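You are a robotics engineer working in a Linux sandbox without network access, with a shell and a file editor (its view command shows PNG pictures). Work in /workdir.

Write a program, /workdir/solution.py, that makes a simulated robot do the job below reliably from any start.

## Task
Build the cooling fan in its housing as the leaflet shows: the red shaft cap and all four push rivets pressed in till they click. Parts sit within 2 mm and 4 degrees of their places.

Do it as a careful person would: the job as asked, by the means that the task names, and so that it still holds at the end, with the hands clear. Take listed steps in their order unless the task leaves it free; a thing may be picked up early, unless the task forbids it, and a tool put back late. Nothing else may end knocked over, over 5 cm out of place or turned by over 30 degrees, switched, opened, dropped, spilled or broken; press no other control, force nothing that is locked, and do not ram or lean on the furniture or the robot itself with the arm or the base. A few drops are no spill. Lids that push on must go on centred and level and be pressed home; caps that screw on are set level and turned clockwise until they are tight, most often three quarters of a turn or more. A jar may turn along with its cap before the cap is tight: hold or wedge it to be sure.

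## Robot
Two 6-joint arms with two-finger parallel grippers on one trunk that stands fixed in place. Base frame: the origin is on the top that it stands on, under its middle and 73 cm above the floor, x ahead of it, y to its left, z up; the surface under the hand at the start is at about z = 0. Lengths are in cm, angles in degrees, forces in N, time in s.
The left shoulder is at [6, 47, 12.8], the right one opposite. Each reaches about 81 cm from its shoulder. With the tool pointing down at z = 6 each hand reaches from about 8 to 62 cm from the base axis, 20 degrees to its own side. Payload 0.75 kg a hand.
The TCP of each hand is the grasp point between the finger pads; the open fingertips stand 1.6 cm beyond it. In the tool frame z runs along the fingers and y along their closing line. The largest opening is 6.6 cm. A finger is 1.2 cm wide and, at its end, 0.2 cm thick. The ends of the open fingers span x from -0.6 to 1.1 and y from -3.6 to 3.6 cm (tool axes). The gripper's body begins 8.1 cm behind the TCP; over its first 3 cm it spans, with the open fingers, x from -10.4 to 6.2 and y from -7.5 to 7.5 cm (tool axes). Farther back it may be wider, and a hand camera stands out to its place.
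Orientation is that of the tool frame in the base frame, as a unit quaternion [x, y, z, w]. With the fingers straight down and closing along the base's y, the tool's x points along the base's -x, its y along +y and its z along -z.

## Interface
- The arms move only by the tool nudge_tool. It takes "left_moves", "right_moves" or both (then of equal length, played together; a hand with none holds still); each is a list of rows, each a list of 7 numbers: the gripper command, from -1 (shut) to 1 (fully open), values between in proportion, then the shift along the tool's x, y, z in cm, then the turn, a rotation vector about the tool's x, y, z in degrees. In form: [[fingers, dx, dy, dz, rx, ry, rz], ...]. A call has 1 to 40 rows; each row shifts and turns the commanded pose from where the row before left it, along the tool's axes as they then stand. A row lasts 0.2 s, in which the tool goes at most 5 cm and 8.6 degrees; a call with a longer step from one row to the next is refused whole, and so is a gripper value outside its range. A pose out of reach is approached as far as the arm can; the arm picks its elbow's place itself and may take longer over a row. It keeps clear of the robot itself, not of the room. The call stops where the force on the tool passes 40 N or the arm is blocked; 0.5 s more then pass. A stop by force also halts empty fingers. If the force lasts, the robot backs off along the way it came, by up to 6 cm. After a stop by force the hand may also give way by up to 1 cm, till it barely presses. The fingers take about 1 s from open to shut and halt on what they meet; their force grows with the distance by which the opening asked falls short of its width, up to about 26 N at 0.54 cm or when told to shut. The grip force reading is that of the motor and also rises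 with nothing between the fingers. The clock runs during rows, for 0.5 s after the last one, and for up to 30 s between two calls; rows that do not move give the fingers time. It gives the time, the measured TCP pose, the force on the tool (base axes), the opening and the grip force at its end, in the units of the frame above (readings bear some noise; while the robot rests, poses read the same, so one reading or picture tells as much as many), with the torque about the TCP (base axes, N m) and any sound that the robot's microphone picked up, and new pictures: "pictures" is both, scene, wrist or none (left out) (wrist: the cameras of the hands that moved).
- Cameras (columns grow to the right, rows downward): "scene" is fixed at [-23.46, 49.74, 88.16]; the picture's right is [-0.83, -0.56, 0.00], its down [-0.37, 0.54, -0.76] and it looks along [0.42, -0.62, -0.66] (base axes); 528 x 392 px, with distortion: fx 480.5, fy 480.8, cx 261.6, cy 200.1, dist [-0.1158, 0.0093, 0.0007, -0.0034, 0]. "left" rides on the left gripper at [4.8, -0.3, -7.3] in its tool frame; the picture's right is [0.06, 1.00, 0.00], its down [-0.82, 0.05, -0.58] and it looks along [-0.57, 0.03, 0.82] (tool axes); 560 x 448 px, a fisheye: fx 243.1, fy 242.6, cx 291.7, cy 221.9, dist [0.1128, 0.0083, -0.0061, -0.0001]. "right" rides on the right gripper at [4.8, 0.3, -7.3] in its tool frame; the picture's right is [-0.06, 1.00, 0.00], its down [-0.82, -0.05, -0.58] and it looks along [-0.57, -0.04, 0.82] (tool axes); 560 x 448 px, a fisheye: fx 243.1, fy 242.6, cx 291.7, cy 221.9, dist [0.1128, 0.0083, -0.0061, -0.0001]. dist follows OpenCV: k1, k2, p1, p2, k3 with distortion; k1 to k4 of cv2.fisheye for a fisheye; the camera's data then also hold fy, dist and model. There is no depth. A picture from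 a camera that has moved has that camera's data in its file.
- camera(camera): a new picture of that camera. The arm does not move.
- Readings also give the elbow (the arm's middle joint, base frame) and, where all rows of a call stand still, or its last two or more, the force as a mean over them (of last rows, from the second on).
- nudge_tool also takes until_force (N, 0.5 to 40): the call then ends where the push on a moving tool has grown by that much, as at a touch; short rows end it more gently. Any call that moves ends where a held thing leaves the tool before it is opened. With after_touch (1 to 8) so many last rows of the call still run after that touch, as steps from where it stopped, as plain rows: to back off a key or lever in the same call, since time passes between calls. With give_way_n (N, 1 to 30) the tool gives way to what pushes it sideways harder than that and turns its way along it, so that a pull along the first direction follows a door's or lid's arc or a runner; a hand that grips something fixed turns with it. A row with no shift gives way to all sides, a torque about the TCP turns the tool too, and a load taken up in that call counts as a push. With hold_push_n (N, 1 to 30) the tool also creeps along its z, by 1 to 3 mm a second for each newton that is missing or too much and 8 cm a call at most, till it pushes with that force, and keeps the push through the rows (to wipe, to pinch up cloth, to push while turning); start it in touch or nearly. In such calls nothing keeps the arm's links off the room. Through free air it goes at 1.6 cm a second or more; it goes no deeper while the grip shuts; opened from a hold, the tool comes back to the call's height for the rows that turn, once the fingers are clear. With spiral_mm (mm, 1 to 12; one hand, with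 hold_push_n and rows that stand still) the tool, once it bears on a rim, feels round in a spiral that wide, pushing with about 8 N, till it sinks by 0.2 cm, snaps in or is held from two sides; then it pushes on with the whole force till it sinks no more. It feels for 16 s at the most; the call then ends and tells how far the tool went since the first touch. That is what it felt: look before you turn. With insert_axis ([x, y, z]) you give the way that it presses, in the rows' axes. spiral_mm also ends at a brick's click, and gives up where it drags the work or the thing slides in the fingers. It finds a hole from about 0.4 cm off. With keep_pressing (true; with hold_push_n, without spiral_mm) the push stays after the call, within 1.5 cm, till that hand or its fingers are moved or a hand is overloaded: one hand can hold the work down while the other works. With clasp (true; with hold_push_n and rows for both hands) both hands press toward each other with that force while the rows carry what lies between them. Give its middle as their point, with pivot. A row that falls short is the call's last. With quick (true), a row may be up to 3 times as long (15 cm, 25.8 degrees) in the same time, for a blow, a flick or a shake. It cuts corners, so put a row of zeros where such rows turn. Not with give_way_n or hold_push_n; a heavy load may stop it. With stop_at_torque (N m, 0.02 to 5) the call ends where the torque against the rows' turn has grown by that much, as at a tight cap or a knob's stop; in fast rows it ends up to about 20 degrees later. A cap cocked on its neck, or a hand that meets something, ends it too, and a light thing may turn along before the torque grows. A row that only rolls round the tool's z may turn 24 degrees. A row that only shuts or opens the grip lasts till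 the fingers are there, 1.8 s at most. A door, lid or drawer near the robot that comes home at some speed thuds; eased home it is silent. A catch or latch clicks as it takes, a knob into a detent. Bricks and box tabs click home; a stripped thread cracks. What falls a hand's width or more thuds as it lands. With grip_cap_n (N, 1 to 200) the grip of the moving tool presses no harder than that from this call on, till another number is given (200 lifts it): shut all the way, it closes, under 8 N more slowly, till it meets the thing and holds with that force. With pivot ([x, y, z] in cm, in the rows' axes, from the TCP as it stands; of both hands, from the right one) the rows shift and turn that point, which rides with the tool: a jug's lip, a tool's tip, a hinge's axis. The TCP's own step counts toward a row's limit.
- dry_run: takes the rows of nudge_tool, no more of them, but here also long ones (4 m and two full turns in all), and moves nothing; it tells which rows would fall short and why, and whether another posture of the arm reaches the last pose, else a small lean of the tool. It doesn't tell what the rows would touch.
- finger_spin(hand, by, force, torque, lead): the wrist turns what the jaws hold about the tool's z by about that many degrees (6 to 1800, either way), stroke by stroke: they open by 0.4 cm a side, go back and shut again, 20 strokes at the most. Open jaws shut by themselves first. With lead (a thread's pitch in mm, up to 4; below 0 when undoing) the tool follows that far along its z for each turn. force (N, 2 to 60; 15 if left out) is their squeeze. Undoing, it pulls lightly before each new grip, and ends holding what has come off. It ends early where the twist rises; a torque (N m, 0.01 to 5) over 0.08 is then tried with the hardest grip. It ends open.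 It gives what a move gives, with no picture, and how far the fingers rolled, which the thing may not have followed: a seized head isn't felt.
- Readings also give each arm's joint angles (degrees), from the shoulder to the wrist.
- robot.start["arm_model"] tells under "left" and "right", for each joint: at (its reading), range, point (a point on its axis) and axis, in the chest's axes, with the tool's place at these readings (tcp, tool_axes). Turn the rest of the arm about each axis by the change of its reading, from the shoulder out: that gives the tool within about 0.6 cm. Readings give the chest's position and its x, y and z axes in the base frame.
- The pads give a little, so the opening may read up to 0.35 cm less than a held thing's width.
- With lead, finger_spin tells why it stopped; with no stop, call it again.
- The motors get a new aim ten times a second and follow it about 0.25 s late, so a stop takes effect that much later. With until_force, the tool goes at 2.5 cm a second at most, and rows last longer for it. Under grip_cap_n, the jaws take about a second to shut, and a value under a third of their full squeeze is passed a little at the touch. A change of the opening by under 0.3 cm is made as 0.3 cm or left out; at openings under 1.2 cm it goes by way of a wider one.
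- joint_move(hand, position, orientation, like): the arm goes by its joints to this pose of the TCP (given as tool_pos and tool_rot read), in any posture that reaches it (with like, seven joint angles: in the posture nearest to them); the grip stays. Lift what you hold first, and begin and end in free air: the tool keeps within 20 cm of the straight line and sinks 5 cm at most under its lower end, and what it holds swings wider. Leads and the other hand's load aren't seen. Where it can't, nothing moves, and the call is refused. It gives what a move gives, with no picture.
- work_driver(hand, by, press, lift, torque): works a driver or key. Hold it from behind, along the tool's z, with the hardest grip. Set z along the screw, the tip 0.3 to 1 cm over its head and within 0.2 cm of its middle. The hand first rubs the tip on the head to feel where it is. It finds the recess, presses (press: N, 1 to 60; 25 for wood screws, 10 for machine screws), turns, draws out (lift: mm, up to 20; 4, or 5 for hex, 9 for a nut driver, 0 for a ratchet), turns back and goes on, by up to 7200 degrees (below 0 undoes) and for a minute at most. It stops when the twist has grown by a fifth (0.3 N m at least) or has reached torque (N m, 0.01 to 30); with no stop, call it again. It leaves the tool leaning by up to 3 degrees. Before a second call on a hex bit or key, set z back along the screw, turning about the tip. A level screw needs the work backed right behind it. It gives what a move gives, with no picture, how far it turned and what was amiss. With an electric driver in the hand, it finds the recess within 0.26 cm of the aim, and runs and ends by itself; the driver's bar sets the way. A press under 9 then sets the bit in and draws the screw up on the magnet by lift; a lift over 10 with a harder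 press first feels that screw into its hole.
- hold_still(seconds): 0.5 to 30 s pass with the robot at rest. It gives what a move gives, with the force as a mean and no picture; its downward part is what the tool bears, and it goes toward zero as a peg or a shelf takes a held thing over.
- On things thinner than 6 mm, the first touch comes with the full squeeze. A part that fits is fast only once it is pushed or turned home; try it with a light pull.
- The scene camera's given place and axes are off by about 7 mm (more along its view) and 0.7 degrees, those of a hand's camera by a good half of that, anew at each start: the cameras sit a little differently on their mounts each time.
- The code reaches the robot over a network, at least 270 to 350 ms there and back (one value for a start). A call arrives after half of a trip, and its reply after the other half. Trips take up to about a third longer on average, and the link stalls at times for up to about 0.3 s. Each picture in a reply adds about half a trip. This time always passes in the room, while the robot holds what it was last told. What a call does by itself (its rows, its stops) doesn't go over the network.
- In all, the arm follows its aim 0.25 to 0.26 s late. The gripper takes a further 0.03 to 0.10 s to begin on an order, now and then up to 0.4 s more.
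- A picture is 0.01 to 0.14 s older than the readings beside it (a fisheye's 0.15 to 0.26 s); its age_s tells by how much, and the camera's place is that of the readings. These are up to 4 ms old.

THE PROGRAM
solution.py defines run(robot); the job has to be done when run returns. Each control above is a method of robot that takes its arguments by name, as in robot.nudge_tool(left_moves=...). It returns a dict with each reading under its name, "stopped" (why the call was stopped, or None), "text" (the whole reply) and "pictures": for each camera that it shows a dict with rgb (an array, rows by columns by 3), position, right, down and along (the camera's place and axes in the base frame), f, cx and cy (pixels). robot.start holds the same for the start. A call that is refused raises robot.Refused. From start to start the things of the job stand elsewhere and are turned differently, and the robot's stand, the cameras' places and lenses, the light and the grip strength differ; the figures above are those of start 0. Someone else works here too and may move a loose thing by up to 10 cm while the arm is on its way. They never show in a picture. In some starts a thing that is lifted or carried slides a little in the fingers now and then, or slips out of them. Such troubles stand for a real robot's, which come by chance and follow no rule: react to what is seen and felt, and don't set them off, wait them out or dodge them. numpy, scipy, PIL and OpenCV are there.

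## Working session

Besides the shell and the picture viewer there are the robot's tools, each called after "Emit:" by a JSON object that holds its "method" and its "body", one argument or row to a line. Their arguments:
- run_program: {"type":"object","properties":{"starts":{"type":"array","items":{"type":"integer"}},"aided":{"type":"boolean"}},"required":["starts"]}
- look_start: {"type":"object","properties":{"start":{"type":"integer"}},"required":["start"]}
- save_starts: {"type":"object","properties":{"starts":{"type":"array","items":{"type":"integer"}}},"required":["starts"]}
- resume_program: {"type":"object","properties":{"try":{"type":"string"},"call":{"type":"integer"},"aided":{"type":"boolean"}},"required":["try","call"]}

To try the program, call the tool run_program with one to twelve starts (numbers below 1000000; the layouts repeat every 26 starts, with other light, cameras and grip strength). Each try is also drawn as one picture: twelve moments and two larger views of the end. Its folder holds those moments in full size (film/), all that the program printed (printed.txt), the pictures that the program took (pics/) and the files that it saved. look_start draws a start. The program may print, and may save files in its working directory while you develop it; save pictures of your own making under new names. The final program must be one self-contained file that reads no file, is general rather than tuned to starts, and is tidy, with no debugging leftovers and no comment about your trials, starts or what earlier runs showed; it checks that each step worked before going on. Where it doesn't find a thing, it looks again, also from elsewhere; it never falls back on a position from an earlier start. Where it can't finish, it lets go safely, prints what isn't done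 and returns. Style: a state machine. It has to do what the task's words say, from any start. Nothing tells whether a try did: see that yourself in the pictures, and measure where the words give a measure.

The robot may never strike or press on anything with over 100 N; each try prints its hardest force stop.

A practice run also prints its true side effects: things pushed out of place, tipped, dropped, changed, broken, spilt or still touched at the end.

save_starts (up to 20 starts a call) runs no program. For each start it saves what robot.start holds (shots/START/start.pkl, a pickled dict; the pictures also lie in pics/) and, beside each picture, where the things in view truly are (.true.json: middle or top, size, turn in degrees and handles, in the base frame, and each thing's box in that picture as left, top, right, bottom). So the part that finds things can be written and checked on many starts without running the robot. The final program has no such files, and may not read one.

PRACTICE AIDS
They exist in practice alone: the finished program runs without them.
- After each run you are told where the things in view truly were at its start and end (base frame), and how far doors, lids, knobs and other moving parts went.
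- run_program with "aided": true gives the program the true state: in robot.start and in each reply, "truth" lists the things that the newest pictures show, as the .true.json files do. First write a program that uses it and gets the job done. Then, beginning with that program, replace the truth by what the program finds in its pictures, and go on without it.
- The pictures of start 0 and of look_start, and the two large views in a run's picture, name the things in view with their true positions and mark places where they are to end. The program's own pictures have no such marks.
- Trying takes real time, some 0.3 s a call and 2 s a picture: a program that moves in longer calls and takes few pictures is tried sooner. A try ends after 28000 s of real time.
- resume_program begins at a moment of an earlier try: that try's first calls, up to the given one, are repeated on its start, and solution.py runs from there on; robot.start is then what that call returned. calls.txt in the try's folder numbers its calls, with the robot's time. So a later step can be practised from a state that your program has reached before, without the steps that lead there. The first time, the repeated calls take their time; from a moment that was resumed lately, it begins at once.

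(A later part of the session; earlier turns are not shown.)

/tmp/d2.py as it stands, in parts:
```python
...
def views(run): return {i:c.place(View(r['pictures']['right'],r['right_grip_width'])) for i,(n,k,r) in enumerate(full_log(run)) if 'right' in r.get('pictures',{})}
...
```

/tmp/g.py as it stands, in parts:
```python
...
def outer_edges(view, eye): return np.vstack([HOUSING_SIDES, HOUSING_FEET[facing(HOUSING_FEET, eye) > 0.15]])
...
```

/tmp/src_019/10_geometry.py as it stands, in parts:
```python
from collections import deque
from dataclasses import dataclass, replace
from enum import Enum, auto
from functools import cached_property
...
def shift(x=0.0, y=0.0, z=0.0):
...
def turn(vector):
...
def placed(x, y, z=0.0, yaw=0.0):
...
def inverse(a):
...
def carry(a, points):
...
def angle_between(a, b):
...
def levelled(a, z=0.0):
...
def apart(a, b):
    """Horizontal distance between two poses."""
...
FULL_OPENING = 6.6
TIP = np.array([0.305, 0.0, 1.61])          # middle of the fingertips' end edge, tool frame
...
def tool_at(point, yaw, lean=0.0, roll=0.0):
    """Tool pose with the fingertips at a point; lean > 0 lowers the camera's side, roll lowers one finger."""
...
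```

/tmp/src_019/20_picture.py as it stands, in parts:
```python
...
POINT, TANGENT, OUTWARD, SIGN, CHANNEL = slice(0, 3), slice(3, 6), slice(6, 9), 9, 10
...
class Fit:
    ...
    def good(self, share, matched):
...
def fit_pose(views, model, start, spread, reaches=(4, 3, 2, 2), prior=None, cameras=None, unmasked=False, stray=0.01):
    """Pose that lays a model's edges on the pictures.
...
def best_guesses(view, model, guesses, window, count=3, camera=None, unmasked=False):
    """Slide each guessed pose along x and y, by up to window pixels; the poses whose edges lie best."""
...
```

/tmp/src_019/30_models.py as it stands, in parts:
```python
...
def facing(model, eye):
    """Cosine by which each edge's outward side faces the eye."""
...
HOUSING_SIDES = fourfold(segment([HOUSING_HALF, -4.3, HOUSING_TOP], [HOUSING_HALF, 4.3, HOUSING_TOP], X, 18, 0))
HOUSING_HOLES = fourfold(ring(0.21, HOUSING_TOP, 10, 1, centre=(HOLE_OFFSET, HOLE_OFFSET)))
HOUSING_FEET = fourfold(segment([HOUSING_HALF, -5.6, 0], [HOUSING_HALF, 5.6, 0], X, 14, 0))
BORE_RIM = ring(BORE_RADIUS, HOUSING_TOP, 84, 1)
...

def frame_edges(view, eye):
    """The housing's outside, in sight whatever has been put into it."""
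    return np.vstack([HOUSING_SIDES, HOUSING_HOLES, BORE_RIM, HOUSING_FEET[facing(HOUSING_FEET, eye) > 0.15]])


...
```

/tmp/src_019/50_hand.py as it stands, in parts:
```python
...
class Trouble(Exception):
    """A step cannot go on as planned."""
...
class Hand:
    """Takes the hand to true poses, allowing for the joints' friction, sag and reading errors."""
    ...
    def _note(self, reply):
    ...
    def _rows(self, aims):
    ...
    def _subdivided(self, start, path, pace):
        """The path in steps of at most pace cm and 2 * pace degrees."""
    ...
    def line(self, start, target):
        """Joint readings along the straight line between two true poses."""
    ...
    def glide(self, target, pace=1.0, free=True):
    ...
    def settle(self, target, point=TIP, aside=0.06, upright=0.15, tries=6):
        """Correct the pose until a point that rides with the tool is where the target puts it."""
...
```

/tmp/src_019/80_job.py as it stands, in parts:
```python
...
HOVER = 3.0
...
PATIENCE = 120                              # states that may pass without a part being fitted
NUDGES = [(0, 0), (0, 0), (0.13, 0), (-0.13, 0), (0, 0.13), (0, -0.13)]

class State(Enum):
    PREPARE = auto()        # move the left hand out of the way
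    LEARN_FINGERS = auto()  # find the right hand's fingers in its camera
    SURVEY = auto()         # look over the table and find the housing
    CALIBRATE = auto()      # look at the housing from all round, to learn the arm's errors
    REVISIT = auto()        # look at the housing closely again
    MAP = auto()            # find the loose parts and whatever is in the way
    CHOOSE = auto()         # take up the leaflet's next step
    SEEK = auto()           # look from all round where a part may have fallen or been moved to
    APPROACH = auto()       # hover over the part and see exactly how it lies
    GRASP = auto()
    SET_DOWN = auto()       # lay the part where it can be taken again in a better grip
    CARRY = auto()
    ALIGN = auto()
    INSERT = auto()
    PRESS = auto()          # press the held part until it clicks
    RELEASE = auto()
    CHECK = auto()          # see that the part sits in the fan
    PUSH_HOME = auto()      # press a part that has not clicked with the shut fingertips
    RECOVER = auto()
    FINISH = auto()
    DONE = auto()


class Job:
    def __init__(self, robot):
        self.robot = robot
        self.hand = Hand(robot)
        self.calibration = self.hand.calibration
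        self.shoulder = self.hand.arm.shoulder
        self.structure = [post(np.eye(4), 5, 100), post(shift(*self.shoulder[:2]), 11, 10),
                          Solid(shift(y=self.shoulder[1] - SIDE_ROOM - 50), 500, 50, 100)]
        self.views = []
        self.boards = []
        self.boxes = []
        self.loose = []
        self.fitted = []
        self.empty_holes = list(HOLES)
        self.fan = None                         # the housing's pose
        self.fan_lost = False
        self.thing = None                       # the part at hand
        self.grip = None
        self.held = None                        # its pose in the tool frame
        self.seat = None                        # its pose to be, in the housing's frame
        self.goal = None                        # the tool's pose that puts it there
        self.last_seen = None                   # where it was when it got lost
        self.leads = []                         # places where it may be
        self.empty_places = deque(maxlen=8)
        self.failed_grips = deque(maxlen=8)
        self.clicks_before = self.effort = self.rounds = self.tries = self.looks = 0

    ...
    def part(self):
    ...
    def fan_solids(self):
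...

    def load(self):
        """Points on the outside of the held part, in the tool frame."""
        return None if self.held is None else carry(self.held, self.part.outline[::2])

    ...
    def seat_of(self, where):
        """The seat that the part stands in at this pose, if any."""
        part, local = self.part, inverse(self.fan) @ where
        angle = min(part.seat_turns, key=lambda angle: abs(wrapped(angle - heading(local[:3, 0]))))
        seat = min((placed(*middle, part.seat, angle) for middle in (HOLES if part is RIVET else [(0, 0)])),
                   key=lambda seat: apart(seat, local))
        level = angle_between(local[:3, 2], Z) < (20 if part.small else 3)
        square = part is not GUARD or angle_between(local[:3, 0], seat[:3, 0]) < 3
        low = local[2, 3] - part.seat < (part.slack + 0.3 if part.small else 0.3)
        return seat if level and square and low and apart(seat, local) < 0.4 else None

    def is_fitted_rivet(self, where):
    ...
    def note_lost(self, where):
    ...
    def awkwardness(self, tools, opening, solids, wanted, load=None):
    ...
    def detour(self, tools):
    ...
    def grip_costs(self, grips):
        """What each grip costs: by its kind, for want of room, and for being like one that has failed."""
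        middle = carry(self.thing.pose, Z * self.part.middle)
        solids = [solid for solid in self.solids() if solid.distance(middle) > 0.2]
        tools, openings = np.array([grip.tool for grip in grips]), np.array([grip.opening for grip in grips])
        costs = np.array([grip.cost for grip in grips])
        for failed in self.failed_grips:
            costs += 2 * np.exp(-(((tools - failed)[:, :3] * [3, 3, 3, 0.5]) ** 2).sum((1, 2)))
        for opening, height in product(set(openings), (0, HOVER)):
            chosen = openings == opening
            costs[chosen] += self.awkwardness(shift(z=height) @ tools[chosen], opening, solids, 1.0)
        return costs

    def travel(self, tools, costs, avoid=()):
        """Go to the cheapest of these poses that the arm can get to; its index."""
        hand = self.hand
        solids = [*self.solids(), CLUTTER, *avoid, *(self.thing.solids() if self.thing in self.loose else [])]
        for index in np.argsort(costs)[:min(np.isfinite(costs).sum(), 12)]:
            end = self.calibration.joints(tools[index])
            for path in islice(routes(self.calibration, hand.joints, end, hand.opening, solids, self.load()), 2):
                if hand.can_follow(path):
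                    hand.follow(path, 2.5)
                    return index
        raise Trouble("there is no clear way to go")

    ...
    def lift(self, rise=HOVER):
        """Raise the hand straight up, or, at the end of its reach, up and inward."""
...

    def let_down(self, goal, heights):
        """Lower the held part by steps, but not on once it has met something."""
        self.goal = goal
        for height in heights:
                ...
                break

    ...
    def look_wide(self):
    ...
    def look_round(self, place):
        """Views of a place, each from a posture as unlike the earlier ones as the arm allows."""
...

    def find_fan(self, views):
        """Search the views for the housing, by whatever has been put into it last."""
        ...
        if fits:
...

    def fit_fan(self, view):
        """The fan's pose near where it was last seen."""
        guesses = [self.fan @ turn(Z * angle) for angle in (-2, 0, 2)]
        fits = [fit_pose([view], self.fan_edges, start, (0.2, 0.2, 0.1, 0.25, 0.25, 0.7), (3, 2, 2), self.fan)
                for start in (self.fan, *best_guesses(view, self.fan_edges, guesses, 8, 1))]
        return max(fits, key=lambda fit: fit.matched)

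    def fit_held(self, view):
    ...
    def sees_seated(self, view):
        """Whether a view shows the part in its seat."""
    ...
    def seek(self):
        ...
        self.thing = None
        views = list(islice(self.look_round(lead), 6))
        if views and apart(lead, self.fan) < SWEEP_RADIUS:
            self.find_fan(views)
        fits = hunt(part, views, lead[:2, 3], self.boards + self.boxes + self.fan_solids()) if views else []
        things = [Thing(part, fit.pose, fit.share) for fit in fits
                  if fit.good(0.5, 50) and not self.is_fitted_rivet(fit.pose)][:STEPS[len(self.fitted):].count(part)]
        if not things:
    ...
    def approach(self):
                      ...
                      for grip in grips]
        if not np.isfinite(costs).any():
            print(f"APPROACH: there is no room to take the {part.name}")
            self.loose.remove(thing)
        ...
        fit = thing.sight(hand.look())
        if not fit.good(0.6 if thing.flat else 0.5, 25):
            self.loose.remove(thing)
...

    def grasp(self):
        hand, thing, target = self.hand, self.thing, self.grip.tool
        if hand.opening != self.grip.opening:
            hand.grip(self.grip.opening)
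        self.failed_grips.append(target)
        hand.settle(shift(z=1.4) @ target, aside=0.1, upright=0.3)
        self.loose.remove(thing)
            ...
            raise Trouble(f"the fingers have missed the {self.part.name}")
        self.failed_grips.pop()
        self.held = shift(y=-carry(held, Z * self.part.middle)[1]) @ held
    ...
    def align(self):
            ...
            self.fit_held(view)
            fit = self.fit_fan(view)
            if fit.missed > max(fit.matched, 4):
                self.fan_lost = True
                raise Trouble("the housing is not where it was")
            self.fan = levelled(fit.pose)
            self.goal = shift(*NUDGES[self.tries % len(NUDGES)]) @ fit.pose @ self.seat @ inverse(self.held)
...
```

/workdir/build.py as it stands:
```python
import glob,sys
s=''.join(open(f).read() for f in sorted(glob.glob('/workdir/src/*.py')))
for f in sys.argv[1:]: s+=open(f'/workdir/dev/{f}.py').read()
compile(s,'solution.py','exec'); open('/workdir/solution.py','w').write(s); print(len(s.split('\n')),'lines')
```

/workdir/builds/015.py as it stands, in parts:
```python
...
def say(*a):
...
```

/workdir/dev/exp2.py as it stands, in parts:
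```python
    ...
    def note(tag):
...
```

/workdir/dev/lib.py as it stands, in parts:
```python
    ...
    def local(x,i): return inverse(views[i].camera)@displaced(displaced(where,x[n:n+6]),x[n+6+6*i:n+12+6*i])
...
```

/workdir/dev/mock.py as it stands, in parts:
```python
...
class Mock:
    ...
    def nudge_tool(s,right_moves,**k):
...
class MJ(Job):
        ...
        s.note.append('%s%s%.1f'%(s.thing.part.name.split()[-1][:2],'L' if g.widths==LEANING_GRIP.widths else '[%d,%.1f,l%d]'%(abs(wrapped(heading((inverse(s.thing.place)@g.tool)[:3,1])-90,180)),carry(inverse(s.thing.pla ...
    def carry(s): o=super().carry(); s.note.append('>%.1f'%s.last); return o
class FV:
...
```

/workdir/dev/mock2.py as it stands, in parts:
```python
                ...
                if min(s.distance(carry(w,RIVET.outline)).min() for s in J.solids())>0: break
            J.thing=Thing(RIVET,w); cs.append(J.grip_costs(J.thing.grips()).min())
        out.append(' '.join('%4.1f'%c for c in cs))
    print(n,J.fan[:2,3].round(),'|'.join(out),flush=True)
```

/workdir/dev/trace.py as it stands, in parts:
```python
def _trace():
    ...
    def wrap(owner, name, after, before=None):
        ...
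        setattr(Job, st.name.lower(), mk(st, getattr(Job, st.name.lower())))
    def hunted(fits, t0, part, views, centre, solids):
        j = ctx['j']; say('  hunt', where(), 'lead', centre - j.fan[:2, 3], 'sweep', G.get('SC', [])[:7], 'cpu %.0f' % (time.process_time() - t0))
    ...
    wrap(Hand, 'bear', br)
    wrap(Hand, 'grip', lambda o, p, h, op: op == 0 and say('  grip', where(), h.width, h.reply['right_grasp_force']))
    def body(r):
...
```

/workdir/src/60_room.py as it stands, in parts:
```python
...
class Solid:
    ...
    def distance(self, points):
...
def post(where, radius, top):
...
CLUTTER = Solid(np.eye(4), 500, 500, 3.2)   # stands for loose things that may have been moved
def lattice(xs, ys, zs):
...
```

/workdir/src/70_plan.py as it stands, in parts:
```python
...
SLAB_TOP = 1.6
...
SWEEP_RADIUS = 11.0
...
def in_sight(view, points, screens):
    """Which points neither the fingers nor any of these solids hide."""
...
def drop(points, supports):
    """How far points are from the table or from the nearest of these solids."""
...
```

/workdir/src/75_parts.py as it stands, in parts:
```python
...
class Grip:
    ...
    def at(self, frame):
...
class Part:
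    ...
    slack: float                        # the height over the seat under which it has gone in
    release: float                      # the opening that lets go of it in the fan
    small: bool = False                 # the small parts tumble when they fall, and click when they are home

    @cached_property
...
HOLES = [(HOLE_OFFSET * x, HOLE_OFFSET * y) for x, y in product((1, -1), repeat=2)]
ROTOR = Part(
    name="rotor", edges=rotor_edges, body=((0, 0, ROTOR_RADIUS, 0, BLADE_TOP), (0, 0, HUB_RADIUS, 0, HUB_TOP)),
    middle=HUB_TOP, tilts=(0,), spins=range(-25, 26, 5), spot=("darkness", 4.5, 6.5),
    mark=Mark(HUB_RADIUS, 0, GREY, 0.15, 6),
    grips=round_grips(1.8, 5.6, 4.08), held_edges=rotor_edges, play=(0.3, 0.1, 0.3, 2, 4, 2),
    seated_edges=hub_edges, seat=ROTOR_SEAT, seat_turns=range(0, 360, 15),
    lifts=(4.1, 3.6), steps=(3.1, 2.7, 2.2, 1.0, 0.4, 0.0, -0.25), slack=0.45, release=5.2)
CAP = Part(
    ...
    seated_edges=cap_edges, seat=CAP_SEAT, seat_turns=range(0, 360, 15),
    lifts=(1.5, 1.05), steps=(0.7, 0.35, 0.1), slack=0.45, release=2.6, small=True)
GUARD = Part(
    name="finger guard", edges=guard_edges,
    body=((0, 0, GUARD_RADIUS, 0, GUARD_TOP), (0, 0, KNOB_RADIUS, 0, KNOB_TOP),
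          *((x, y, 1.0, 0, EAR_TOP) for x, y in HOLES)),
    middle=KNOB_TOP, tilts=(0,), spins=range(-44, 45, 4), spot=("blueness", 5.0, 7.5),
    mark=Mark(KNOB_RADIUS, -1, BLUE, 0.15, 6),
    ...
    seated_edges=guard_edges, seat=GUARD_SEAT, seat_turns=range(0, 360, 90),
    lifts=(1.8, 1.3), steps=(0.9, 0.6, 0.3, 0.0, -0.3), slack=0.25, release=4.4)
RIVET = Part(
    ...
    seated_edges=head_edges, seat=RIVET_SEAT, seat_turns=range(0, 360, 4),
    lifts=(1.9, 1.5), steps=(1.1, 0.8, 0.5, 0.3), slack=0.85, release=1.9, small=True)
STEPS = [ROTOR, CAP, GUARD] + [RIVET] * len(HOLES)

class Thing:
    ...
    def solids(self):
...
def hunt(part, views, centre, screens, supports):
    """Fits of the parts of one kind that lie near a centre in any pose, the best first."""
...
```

```bash
cd /workdir; python - <<'EOF'
p='src/30_models.py'; s=open(p).read()
s=s.replace('''def frame_edges(view, eye):
    """The housing's outside, in sight whatever has been put into it."""
    return np.vstack([HOUSING_SIDES, HOUSING_HOLES, BORE_RIM, HOUSING_FEET[facing(HOUSING_FEET, eye) > 0.15]])
''','''def outer_edges(view, eye):
    """The housing's sides, in sight whatever has been put into it."""
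    return np.vstack([HOUSING_SIDES, HOUSING_FEET[facing(HOUSING_FEET, eye) > 0.15]])


def frame_edges(view, eye):
    """The housing without what the rotor hides of it."""
    return np.vstack([outer_edges(view, eye), HOUSING_HOLES, BORE_RIM])
''',1)
open(p,'w').write(s)

p='src/75_parts.py'; s=open(p).read()
s=s.replace('''    release: float                      # the opening that lets go of it in the fan
''','''    release: float                      # the opening that lets go of it in the fan
    seating: tuple                      # how far aside, how high and how tilted it may look when it is in its seat
''')
s=s.replace("slack=0.45, release=5.2)","slack=0.45, release=5.2,\n    seating=(0.4, 0.3, 3))")
s=s.replace("slack=0.45, release=2.6, small=True)","slack=0.45, release=2.6,\n    seating=(0.4, 0.75, 20), small=True)")
s=s.replace("slack=0.25, release=4.4)","slack=0.25, release=4.4,\n    seating=(0.2, 0.12, 1.2))")
s=s.replace("slack=0.85, release=1.9, small=True)","slack=0.85, release=1.9,\n    seating=(0.4, 1.15, 20), small=True)")
open(p,'w').write(s)

p='src/80_job.py'; s=open(p).read()
s=s.replace('''        level = angle_between(local[:3, 2], Z) < (20 if part.small else 3)
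        square = part is not GUARD or angle_between(local[:3, 0], seat[:3, 0]) < 3
        low = local[2, 3] - part.seat < (part.slack + 0.3 if part.small else 0.3)
        return seat if level and square and low and apart(seat, local) < 0.4 else None
''','''        off = np.array([apart(seat, local), local[2, 3] - part.seat, angle_between(local[:3, 2], Z)])
        square = part is not GUARD or angle_between(local[:3, 0], seat[:3, 0]) < 2
        return seat if square and (off < part.seating).all() else None
''',1)
s=s.replace('''    def fit_fan(self, view):
        """The fan's pose near where it was last seen."""
        guesses = [self.fan @ turn(Z * angle) for angle in (-2, 0, 2)]
        fits = [fit_pose([view], self.fan_edges, start, (0.2, 0.2, 0.1, 0.25, 0.25, 0.7), (3, 2, 2), self.fan)
                for start in (self.fan, *best_guesses(view, self.fan_edges, guesses, 8, 1))]
        return max(fits, key=lambda fit: fit.matched)
''','''    def fit_fan(self, view, model):
        """The fan's pose near where it was last seen; it takes many edges to show that it has shifted."""
        guesses = [self.fan @ turn(Z * angle) for angle in (-2, 0, 2)]
        stayed, shifted = (fit_pose([view], model, start, (0.2, 0.2, 0.1, 0.25, 0.25, 0.7), (3, 2, 2), self.fan)
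                           for start in (self.fan, *best_guesses(view, model, guesses, 10, 1)))
        return shifted if shifted.matched > stayed.matched + 10 else stayed
''',1)
s=s.replace('''            fit = self.fit_fan(view)
            if fit.missed''','''            fit = self.fit_fan(view, self.fan_edges)
            if fit.missed''',1)
s=s.replace('''        fit = self.fit_fan(view)
        if fit.good(0.5, 30):
            self.fan = levelled(fit.pose)
        seen = self.sees_seated(view)
''','''        fit = self.fit_fan(view, outer_edges if self.part is GUARD else self.fan_edges)
        if fit.good(0.5, 25):
            self.fan = fit.pose
        seen, self.fan = self.sees_seated(view), levelled(self.fan)
''',1)
s=s.replace('''    def load(self):''','''    def screens(self):
        """The solids that are tall and full enough to hide a part."""
        return self.boards + [box for box in self.boxes if box.top > SLAB_TOP] + self.fan_solids()[:1]

    def supports(self):
        """The solids that a part may come to lie on."""
        return [solid for solid in self.solids() if solid not in self.structure + self.boards]

    def load(self):''',1)
s=s.replace('''    def find_fan(self, views):''','''    def look_over(self, place):
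        """Views that between them show all round a place, behind the housing's walls too."""
        self.rounds += 1
        place, steps = placed(*place[:2, 3], 0, 7 * self.rounds), np.arange(-9, 9.1, 0.75)
        points = carry(place, lattice(steps, steps, [0.6, 2.8, 4.4, 5.6]))
        points = points[np.abs(drop(points, self.supports()) - 0.6) < 0.35]
        tools = place @ np.array([tool_at([x, y, 11], yaw, lean) for x, y, yaw, lean
                                  in product(steps[::6], steps[::6], range(0, 360, 30), (-35, -15, 10))])
        costs = self.awkwardness(tools, FULL_OPENING, self.solids() + [CLUTTER], 3)
        tools, costs = tools[np.isfinite(costs)], costs[np.isfinite(costs)]
        if not len(tools):
            return
        view, shown = self.calibration.place(copy(self.views[0])), []
        eyes = (tools @ self.calibration.mount)[:, :3, 3]
        for tool, eye in zip(tools, eyes):
            view.camera = tool @ self.calibration.mount
            nearness = np.minimum(20 / np.linalg.norm(points - eye, axis=1), 1)
            shown.append(in_sight(view, points, self.screens()) * nearness ** 3)
        shown = np.array(shown)
        worth = np.exp(-((points - place[:3, 3])[:, :2] ** 2).sum(1) / 100) / (shown.mean(0) + 0.05)
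        while True:
            gains = shown @ worth
            best = self.travel(tools, costs - 8 * gains / (gains.max() + 1e-9), [post(place, 12, 7)])
            worth *= 1 - 0.5 * shown[best]
            costs += 4 * np.exp(-((eyes - eyes[best]) ** 2).sum(1) / 16)
            yield self.look_wide()

    def find_fan(self, views):''',1)
s=s.replace('''        views = list(islice(self.look_round(lead), 6))
        if views and apart(lead, self.fan) < SWEEP_RADIUS:
            self.find_fan(views)
        fits = hunt(part, views, lead[:2, 3], self.boards + self.boxes + self.fan_solids()) if views else []
''','''        views = list(islice(self.look_over(lead), 7))
        if views and apart(lead, self.fan) < SWEEP_RADIUS:
            self.find_fan(views)
        fits = hunt(part, views, lead[:2, 3], self.screens(), self.supports()) if views else []
''',1)
s=s.replace("if fit.good(0.5, 50) and not self.is_fitted_rivet","if fit.good(0.55, 50) and not self.is_fitted_rivet")
s=s.replace("if not fit.good(0.6 if thing.flat else 0.5, 25):","if not fit.good(0.55, 25):")
open(p,'w').write(s)
p='src/10_geometry.py'; s=open(p).read()
s=s.replace("from collections import deque\n","from collections import deque\nfrom copy import copy\n")
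open(p,'w').write(s)
EOF
grep -n "hunt\b\|fit_fan" dev/trace.py dev/mock.py | cut -c1-170
```

```text
dev/trace.py:38:        j = ctx['j']; say('  hunt', where(), 'lead', centre - j.fan[:2, 3], 'sweep', G.get('SC', [])[:7], 'cpu %.0f' % (time.process_time() - t0))
dev/trace.py:46:        n = len([f for f in os.listdir('.') if f.startswith('hunt')])
dev/trace.py:47:        pickle.dump(dict(part=part.name, calls=where(), centre=centre, fan=j.fan, true=list(true.values()), solids=[vars(s) for s in solids], cal=(j.calib
dev/trace.py:48:    wrap(G, 'hunt', hunted, lambda *a: time.process_time())
dev/trace.py:64:    wrap(Job, 'fit_fan', lambda f, p, s, v: say('  fit_fan', where(), f2(f), difference(f.pose, s.fan)))
dev/mock.py:39:    def fit_fan(s,v): return Fit(s.fan,None,100,100)
```

```bash
cd /workdir; python - <<'EOF'
p='src/80_job.py'; s=open(p).read()
s=s.replace('''    GRASP = auto()
''','''    SLIDE_FAN = auto()      # draw the fan away from a part that has fallen too close to it
    GRASP = auto()
''',1)
s=s.replace('''NUDGES = [''','''CRAMPED = 5.0                               # the cost of a grip from which it is worth making room
MOST_SLIDE = 4.2
NUDGES = [''',1)
s=s.replace('''        self.fan_lost = False
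        self.thing = None  ''','''        self.fan_lost = False
        self.slid = np.zeros(3)                 # how far the hand has slid it
        self.slide = None
        self.thing = None  ''',1)
s=s.replace('''    def travel(self, tools, costs, avoid=()):''','''    def freeing_slide(self, grips, cost):
        """A short slide of the fan that leaves clearly more room for these grips, if there is one."""
        fan, best = self.fan, None
        if not (self.fitted and self.thing.flat and self.fan_solids()[0].distance(self.thing.place[:3, 3]) < 4):
            return None
        walls = carry(fan, np.vstack([HOUSING_FEET[:, POINT], *(np.array([[*hole, 0]]) * 1.15 for hole in HOLES)]) + Z)
        solids = self.solids(fan=False) + self.thing.solids()
        needed = np.minimum([solid.distance(walls).min() - 0.05 for solid in solids], 0.4)
        for angle, length in product(range(-195, -74, 15), (2, 3, 4)):
            step = length * turn(Z * angle)[:3, 0]
            swept = walls + np.linspace(0, step, 4)[:, None]
            if np.linalg.norm(self.slid + step) < MOST_SLIDE and all(
                    solid.distance(swept).min() > least for solid, least in zip(solids, needed)):
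                self.fan = shift(*step) @ fan
                eased = self.grip_costs(grips).min() + length / 4
                cost, best = (eased, step) if eased < cost - (2 if best is None else 0) else (cost, best)
        self.fan = fan
        return best

    def travel(self, tools, costs, avoid=()):''',1)
s=s.replace('''        if not np.isfinite(costs).any():
            print(f"APPROACH''','''        if costs.min() > CRAMPED:
            self.slide = self.freeing_slide(grips, costs.min())
            if self.slide is not None:
                return State.SLIDE_FAN
        if not np.isfinite(costs).any():
            print(f"APPROACH''',1)
s=s.replace('''    def grasp(self):''','''    def slide_fan(self):
        hand, handle = self.hand, GUARD if GUARD in self.fitted else ROTOR
        grips = [grip.at(self.fan @ shift(z=handle.seat)) for grip in handle.grips if grip.fits]
        tools, step = np.array([grip.tool for grip in grips]), shift(*self.slide)
        costs = np.array([grip.cost for grip in grips]) + self.detour(tools)
        for where in (shift(z=HOVER), step):
            costs += self.awkwardness(where @ tools, handle.release, self.solids(fan=False), 1)
        self.slid += self.slide
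        hand.grip(handle.release)
        grip = grips[self.travel(shift(z=HOVER) @ tools, costs)]
        self.close_on(replace(grip, opening=handle.release))
        hand.glide(step @ shift(z=-0.1) @ hand.tool, 0.6, free=False)
        self.fan = step @ self.fan
        hand.grip(handle.release)
        self.lift()
        return self.note_lost(self.thing.place)

    def grasp(self):''',1)
i=s.index('    def grasp(self):'); j=s.index('        self.failed_grips.pop()')
s=s[:i]+'''    def grasp(self):
        hand, thing = self.hand, self.thing
        self.failed_grips.append(self.grip.tool)
        self.loose.remove(thing)
        held = inverse(self.close_on(self.grip)) @ thing.pose
'''+s[j:]
s=s.replace('''    def let_down(self, goal, heights):''','''    def close_on(self, grip):
        """Go down into a grip and shut the fingers; the tool's pose as they began to shut."""
        hand, target = self.hand, grip.tool
        if hand.opening != grip.opening:
            hand.grip(grip.opening)
        hand.settle(shift(z=1.4) @ target, aside=0.1, upright=0.3)
        for height in (0.8, 0.3):
            hand.glide(shift(z=height) @ target)
            if (carry(hand.tool, TIP) - carry(target, TIP))[2] > height + 0.35 and hand.support > 5:
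                raise Trouble("the fingers have met something on their way down")
        hand.settle(target, aside=0.08, upright=0.1, tries=3)
        tool = hand.tool
        hand.grip(0)
        if not grip.widths[0] < hand.width < grip.widths[1]:
            hand.grip(grip.opening)
            raise Trouble("the fingers have missed their hold")
        return tool

    def let_down(self, goal, heights):''',1)
open(p,'w').write(s)

p='dev/trace.py'; s=open(p).read()
s=s.replace("def hunted(fits, t0, part, views, centre, solids):","def hunted(fits, t0, part, views, centre, solids, supports):")
s=s.replace("'sweep', G.get('SC', [])[:7], ","")
s=s.replace("solids=[vars(s) for s in solids],","solids=[vars(s) for s in solids], supports=[vars(s) for s in supports],")
s=s.replace("lambda f, p, s, v: say('  fit_fan'","lambda f, p, s, v, m: say('  fit_fan'")
s=s.replace("    wrap(Hand, 'grip',","    wrap(Job, 'freeing_slide', lambda o, p, s, g, c: say('  slide', o, 'cost %.1f' % c))\n    wrap(Hand, 'grip',")
open(p,'w').write(s)
p='dev/mock.py'; s=open(p).read()
s=s.replace("def fit_fan(s,v): return","def fit_fan(s,v,m): return")
open(p,'w').write(s)
p='dev/mock2.py'; s=open(p).read()
s=s.replace("cs.append(J.grip_costs(J.thing.grips()).min())","""G=J.thing.grips(); c=J.grip_costs(G).min(); tag='%.0f'%c
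            if c>5:
                st=J.freeing_slide(G,c)
                if st is not None: f=J.fan; J.fan=shift(*st)@f; tag+='>%.0f'%J.grip_costs(G).min(); J.fan=f
                else: tag+='!'
            cs.append(tag)""").replace("'%4.1f'%c for c in cs","cs")
open(p,'w').write(s)
EOF
cd dev; time (python mock2.py walls 0 1 2 3 4 5 6 7 > /tmp/o1 & python mock2.py walls 9 11 13 14 16 19 22 24 > /tmp/o2; wait; cat /tmp/o1 /tmp/o2)
```

```text
0 [30. -3.] 3 1 1 16>1|inf>0 6>0 2 9>0|4 10>2 6>2 7>0|6! 0 8! 2
1 [ 36. -10.] inf>0 1 2 3|9>0 2 6>0 2|5! 8>3 2 8>1|2 3 16>3 2
2 [36. -7.] inf>0 5>0 6>0 inf>1|inf>1 inf>0 4 inf>0|1 1 3 1|2 3 1 2
3 [33. -9.] 3 3 3 6>0|2 1 10>0 2|1 2 0 6!|2 3 1 4
4 [35. -3.] inf>2 inf>2 inf>1 inf>1|3 3 inf>1 9>1|2 3 2 2|1 2 3 10>1
5 [36. -3.] inf>0 11>0 5>1 inf>1|inf>1 5 5>1 2|4 1 2 1|2 3 2 1
6 [ 37. -11.] 10>0 4 inf>0 9>0|0 2 5 4|2 1 2 9>2|2 1 3 2
7 [30. -7.] 6>1 11>2 1 2|5>0 14>0 1 2|9>1 4 11>1 4|7! 2 1 3
9 [40. -0.] inf>3 7>1 inf>1 inf>2|inf>10 inf>10 inf>5 inf>5|0 inf>1 2 9>2|1 1 2 7>0
11 [38. -3.] inf>1 inf>1 inf>2 inf>2|8>1 inf>1 11>1 5|16! 2 1 1|3 11>1 2 3
13 [43. -6.] 7>2 inf>1 inf>1 inf>1|7>0 inf>1 3 inf>1|1 2 2 1|1 3 2 1
14 [43. -3.] inf>2 inf! inf>9 inf>1|inf>6 inf>9 inf>1 inf>2|2 1 1 2|1 1 6>2 1
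16 [35. -5.] 8>1 9>0 4 2|8>1 4 7>0 1|1 2 9! 11!|3 1 inf>1 3
19 [30. -1.] 1 1 3 6>2|5>1 inf>4 inf>1 inf>3|6>3 11>1 4 8>2|2 1 2 3
22 [39. -3.] inf>1 3 2 7>1|15>1 inf>1 6>1 17>2|1 3 8>0 1|2 3 8! 2
24 [37. -4.] 6>1 inf>0 5>0 inf>0|3 11>0 inf>0 10>1|1 1 2 2|6>0 17>1 3 3
real	0m39.911s
user	1m15.603s
sys	0m0.152s
```

```bash
cd /workdir; python - <<'EOF'
p='src/80_job.py'; s=open(p).read()
s=s.replace('''        hand = self.hand
        hand.grip(hand.opening)
        if self.held is not None and self.seat''','''        hand = self.hand
        hand.grip(hand.opening if hand.opening or self.held is not None else min(hand.width + 1.2, FULL_OPENING))
        if self.held is not None and self.seat''',1)
open(p,'w').write(s)
p='dev/mock.py'; s=open(p).read()
s=s.replace("    def carry(s): o=","    def slide_fan(s): s.note.append('SLIDE'); s.fan=shift(*s.slide)@s.fan; s.slid+=s.slide; return State.APPROACH\n    def carry(s): o=")
open(p,'w').write(s)
EOF
cd dev; time (python mock.py 0 1 2 3 4 5 6 7 8 9 10 11 12 > /tmp/o1 & python mock.py 13 14 15 16 17 18 19 20 21 22 23 24 25 > /tmp/o2; wait; cat /tmp/o1 /tmp/o2 | sed 's/ >[0-9.]*//g' | cut -c1-200)
```

```text
The fan is built.
0 321 1520 5s ro:0.0 ca:0.8 gu:0.0-0.7 ri[15,0.0,l0]0.1 riL0.0 ri[15,-0.0,l7]0.4 riL0.0 ri[0,-0.1,l10]0.2 riL0.0 ri[15,-0.0,l0]0.0 riL0.0
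The fan is built.
1 321 1521 5s ro:0.0 ca:0.7 gu:0.0-0.8 ri[0,-0.0,l0]0.0 riL0.0 ri[31,-0.0,l12]1.6 riL0.0 ri[15,-0.0,l0]0.2 riL0.0 ri[45,0.0,l7]3.9(0.16) riL0.0
The fan is built.
2 299 1413 4s ro:0.0 ca:0.8 gu:0.0-0.6 ri[15,0.0,l0]0.1 riL0.0 riL0.0 ri[15,0.0,l0]0.0 riL0.0 ri[1,0.1,l12]0.8 riL0.0
The fan is built.
3 320 1537 4s ro:0.1 ca:0.0 gu:0.0-0.7 ri[15,-0.1,l20]0.8 riL0.0 ri[14,0.1,l20]0.7 riL0.0 ri[0,0.0,l0]0.1 riL0.0 ri[0,0.0,l7]0.3 riL0.0
The fan is built.
4 318 1401 4s ro:0.0 ca:0.1 gu:0.0-0.6 ri[15,0.1,l20]0.8 riL0.0 ri[15,-0.0,l0]0.2 riL0.0 ri[0,0.0,l0]0.0 riL0.0 ri[15,0.1,l20]0.7 riL0.0
The fan is built.
5 318 1439 4s ro:0.0 ca:0.0 gu:0.0-0.5 ri[15,-0.1,l20]0.9 riL0.0 ri[15,0.2,l30]1.6 riL0.0 ri[45,-0.1,l10]1.3 riL0.0 ri[15,-0.1,l20]0.7 riL0.0
The fan is built.
6 360 1806 5s ro:0.0 ca:0.0 gu:0.0-0.7 ri[15,0.1,l10]0.2 riL0.0 ri[15,0.0,l0]0.0 riL0.0 ri[90,0.6,l20]1.8 riL0.0 ri[15,0.1,l10]0.2 riL0.0
The fan is built.
7 319 1474 5s ro:0.0 ca:0.7 gu:0.0-0.7 ri[1,-0.1,l12]0.8 riL0.0 ri[15,-0.1,l10]0.2 riL0.0 ri[15,-0.1,l20]1.1 riL0.0 ri[15,-0.1,l10]0.3 riL0.0
The fan is built.
8 318 1431 5s ro:0.2 ca:0.2 gu:0.3-0.4 ri[15,0.0,l0]0.1 riL0.0 ri[15,-0.0,l0]0.2 riL0.0 ri[17,-0.1,l21]1.0 riL0.0 ri[15,-0.1,l10]0.3 riL0.0
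The fan is built.
9 303 1478 4s ro:0.3 ca:0.3 gu:0.5-0.3 riL0.0 ri[15,0.0,l0]0.2 riL0.0 ri[15,-0.0,l0]0.1 riL0.0 ri[15,-0.0,l0]0.0 riL0.0
The fan is built.
10 302 1452 4s ro:0.0 ca:0.0 gu:0.0-0.7 ri[15,0.0,l0]0.4(0.59) riL0.0 riL0.0 [alt 2.03>1.91] ri[15,-0.2,l30]1.5 riL0.0 ri[15,-0.0,l0]0.1 riL0.0
The fan is built.
11 298 1350 4s ro:0.1 ca:2.1 gu:0.5-0.5 ri[15,0.0,l0]0.2 riL0.0 ri[15,0.1,l20]0.7 riL0.0 riL0.0 ri[15,0.0,l0]0.0 riL0.0
The fan is built.
12 277 1295 3s ro:0.1 ca:0.8 gu:0.1-0.6 ri[15,-0.1,l20]0.7 riL0.0 riL0.0 riL0.0 ri[15,-0.1,l10]0.2 riL0.0
The fan is built.
13 298 1360 4s ro:0.2 ca:0.1 gu:0.2-0.3 ri[15,0.0,l0]0.0 riL0.0 riL0.0 ri[15,0.0,l0]0.0 riL0.0 ri[15,0.0,l0]0.0 riL0.0
The fan is built.
14 319 1519 5s ro:0.3 ca:0.3 gu:0.5-0.3 ri[15,0.5,l7]1.5 riL0.0 ri[0,0.0,l0]0.1 riL0.0 ri[15,-0.0,l0]0.0 riL0.0 ri[15,-0.0,l0]0.0 riL0.0
The fan is built.
15 320 1556 5s ro:0.0 ca:0.8 gu:0.0-0.5 ri[0,0.1,l20]0.7 riL0.0 ri[15,-0.0,l0]0.1 riL0.0 ri[15,0.1,l10]0.4 riL0.0 ri[15,0.0,l0]0.1 riL0.0
The fan is built.
16 299 1437 4s ro:0.0 ca:1.5 gu:0.0-0.7 ri[15,-0.1,l20]0.6 riL0.0 riL0.0(0.56) ri[16,-0.0,l12]1.4(0.40) riL0.0 ri[90,0.6,l10]3.0(0.32) riL0.0
The fan is built.
17 300 1494 4s ro:0.2 ca:0.2 gu:0.3-0.4 ri[15,0.1,l10]0.2 riL0.0 riL0.0 ri[15,0.1,l10]0.2 riL0.0 ri[15,-0.1,l20]1.2 riL0.0
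The fan is built.
18 323 1542 4s ro:0.0 ca:0.0 gu:0.7-0.6 ri[16,-0.0,l12]1.0 riL0.0 ri[15,0.1,l20]0.8 riL0.0 ri[15,0.1,l10]0.3 riL0.0 ri[15,-0.0,l0]0.0 riL0.0
The fan is built.
19 319 1492 4s ro:0.0 ca:0.0 gu:0.0-0.5 ri[17,-0.1,l21]1.1 riL0.0 ri[15,-0.0,l0]0.0 riL0.0 ri[90,0.6,l20]2.1 riL0.0 ri[47,0.0,l21]3.3 riL0.0
The fan is built.
20 299 1335 4s ro:0.0 ca:0.0 gu:0.0-0.4 ri[15,-0.0,l0]0.0 riL0.0 ri[15,-0.0,l0]0.2 riL0.0 ri[0,0.0,l0]0.0 riL0.0 riL0.0(0.45)
The fan is built.
21 318 1404 5s ro:0.1 ca:0.0 gu:0.1-0.4 ri[15,-0.0,l0]0.0 riL0.0 ri[15,-0.0,l0]0.1 riL0.0 ri[17,-0.1,l21]1.2 riL0.0 ri[17,-0.1,l21]1.1 riL0.0
The fan is built.
22 317 1458 5s ro:0.2 ca:0.2 gu:0.2-0.2 ri[15,-0.0,l0]0.1 riL0.0 ri[13,0.4,l12]1.6(0.45) riL0.0 ri[15,0.0,l0]0.0 riL0.0 ri[17,0.1,l21]1.0 riL0.0
The fan is built.
23 320 1425 4s ro:0.0 ca:0.7 gu:0.0-0.7 ri[16,-0.0,l12]0.6 riL0.0 ri[0,0.0,l0]0.2 riL0.0 ri[15,-0.0,l0]0.1 riL0.0 ri[15,-0.0,l0]0.1 riL0.0
The fan is built.
24 322 1512 5s ro:0.0 ca:0.0 gu:0.2-0.6 ri[45,-0.1,l10]1.3 riL0.0 ri[88,0.6,l12]3.4(0.29) riL0.0 ri[15,-0.0,l0]0.1 riL0.0 ri[0,0.0,l7]0.6 riL0.0
The fan is built.
25 318 1358 4s ro:0.0 ca:1.3 gu:0.2-0.6 ri[15,0.0,l0]0.0 riL0.0 ri[0,0.0,l0]0.1 riL0.0 ri[0,-0.1,l10]0.2 riL0.0 ri[0,-0.0,l0]0.0 riL0.0
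real	0m56.711s
user	1m46.088s
sys	0m6.142s
```

```bash
cd /workdir; python - <<'EOF'
p='src/80_job.py'; s=open(p).read()
s=s.replace('''        solids = [solid for solid in self.solids() if solid.distance(middle) > 0.2]
''','''        under = [solid for solid in self.supports() if solid.distance(middle) < 0.2 and not solid.hides]
''',1) if False else s
open(p,'w').write(s)
EOF
grep -n "def solids" -A22 src/80_job.py
```

```text
122:    def solids(self, fan=True):
123-        """Everything on the table but the part at hand; a leaflet not yet found is put right behind the housing."""
124-        boards = self.boards or ([] if self.fan is None else [board(shift(self.fan[0, 3] + 8, self.fan[1, 3]))])
125-        loose = [solid for thing in self.loose if thing is not self.thing for solid in thing.solids()]
126-        return self.structure + boards + self.boxes + loose + (self.fan_solids() if fan else [])
127-
128-    def screens(self):
129-        """The solids that are tall and full enough to hide a part."""
130-        return self.boards + [box for box in self.boxes if box.top > SLAB_TOP] + self.fan_solids()[:1]
131-
132-    def supports(self):
133-        """The solids that a part may come to lie on."""
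134-        return [solid for solid in self.solids() if solid not in self.structure + self.boards]
135-
136-    def load(self):
137-        """Points on the outside of the held part, in the tool frame."""
138-        return None if self.held is None else carry(self.held, self.part.outline[::2])
139-
140-    def height_over_goal(self):
141-        return (carry(self.hand.tool, self.nose) - carry(self.goal, self.nose))[2]
142-
143-    def seat_of(self, where):
144-        """The seat that the part stands in at this pose, if any."""
```

```bash
cd /workdir; python - <<'EOF'
p='src/80_job.py'; s=open(p).read()
s=s.replace('''        solids = [solid for solid in self.solids() if solid.distance(middle) > 0.2]
''','''        solids = [solid for solid in self.solids()      # but for low ones that it lies among, like the blades
                  if solid.distance(middle) > 0.2 or not 0 < solid.top < 3]
''',1)
open(p,'w').write(s)
EOF
cat > dev/faults.py <<'EOF'


_F = dict(armed=None, plan=None, rng=None)
def inject(j, st):
    if _F['rng'] is None:
        rng = _F['rng'] = np.random.default_rng(int(abs(sum(j.robot.start['right_tool_pos']) * 1000)) + FAULT_SEED)
        keys = rng.choice(7, N_DROPS, replace=False, p=np.array(WEIGHTS) / sum(WEIGHTS))
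        _F['plan'] = {int(k): str(rng.choice(['CARRY', 'ALIGN', 'INSERT'], p=STATE_P)) for k in keys}
        _F['jump'] = int(rng.integers(7)) if rng.random() < JUMP_P else -1
        say('    plan', _F['plan'], 'jump', _F['jump'])
    rng, key = _F['rng'], len(j.fitted); _F['armed'] = None
    if j.held is None: return
    if st.name == 'CARRY' and key == _F['jump']:
        _F['jump'] = -1; a = rng.uniform(0, 6.28); d = rng.uniform(3, 7)
        j.fan = shift(-abs(d * np.cos(a)), d * np.sin(a)) @ j.fan; say('  !! TROUBLE injected jump', -abs(d * np.cos(a)), d * np.sin(a))
    if _F['plan'].get(key) == st.name:
        del _F['plan'][key]
        _F['armed'] = [rng.integers(0, 3) if st.name == 'INSERT' else 0, rng.uniform(.4, 1) if st.name != 'INSERT' else 1.0]
_send0 = Hand._send
def _send1(h, aims, pictures="none", **o):
    if _F['armed'] is None or len(aims) < 2 or pictures != 'none': return _send0(h, aims, pictures, **o)
    if _F['armed'][0]:
        _F['armed'][0] -= 1; return _send0(h, aims, pictures, **o)
    f = _F['armed'][1]; _F['armed'] = None
    aims = h._subdivided(h.aim, aims, 3.6); k = max(int(f * len(aims)), 1); aims = aims[:min(k + 1, 38)]
    rows = h._rows([*aims, aims[-1], aims[-1]])
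    for r in rows[max(len(aims) - 2, 0):]: r[0] = min(2 * (h.width + 1.6) / 6.6 - 1, 1)
    h._note(h.robot.nudge_tool(right_moves=rows, pictures='none')); h.aim = aims[-1]
    h.opening = h.width; _send0(h, h.line(h.tool, shift(z=1.5) @ h.tool)); h.opening = 0
    raise Trouble('injected drop')
Hand._send = _send1
FAULT_SEED, N_DROPS, WEIGHTS, STATE_P, JUMP_P = 1, 3, (0.2, 1.5, 0.4, 1.5, 1, 1, 1), (.35, .4, .25), 0.5
PATIENCE = 50
EOF
python build.py recorder faults trace
```

```text
2192 lines
```

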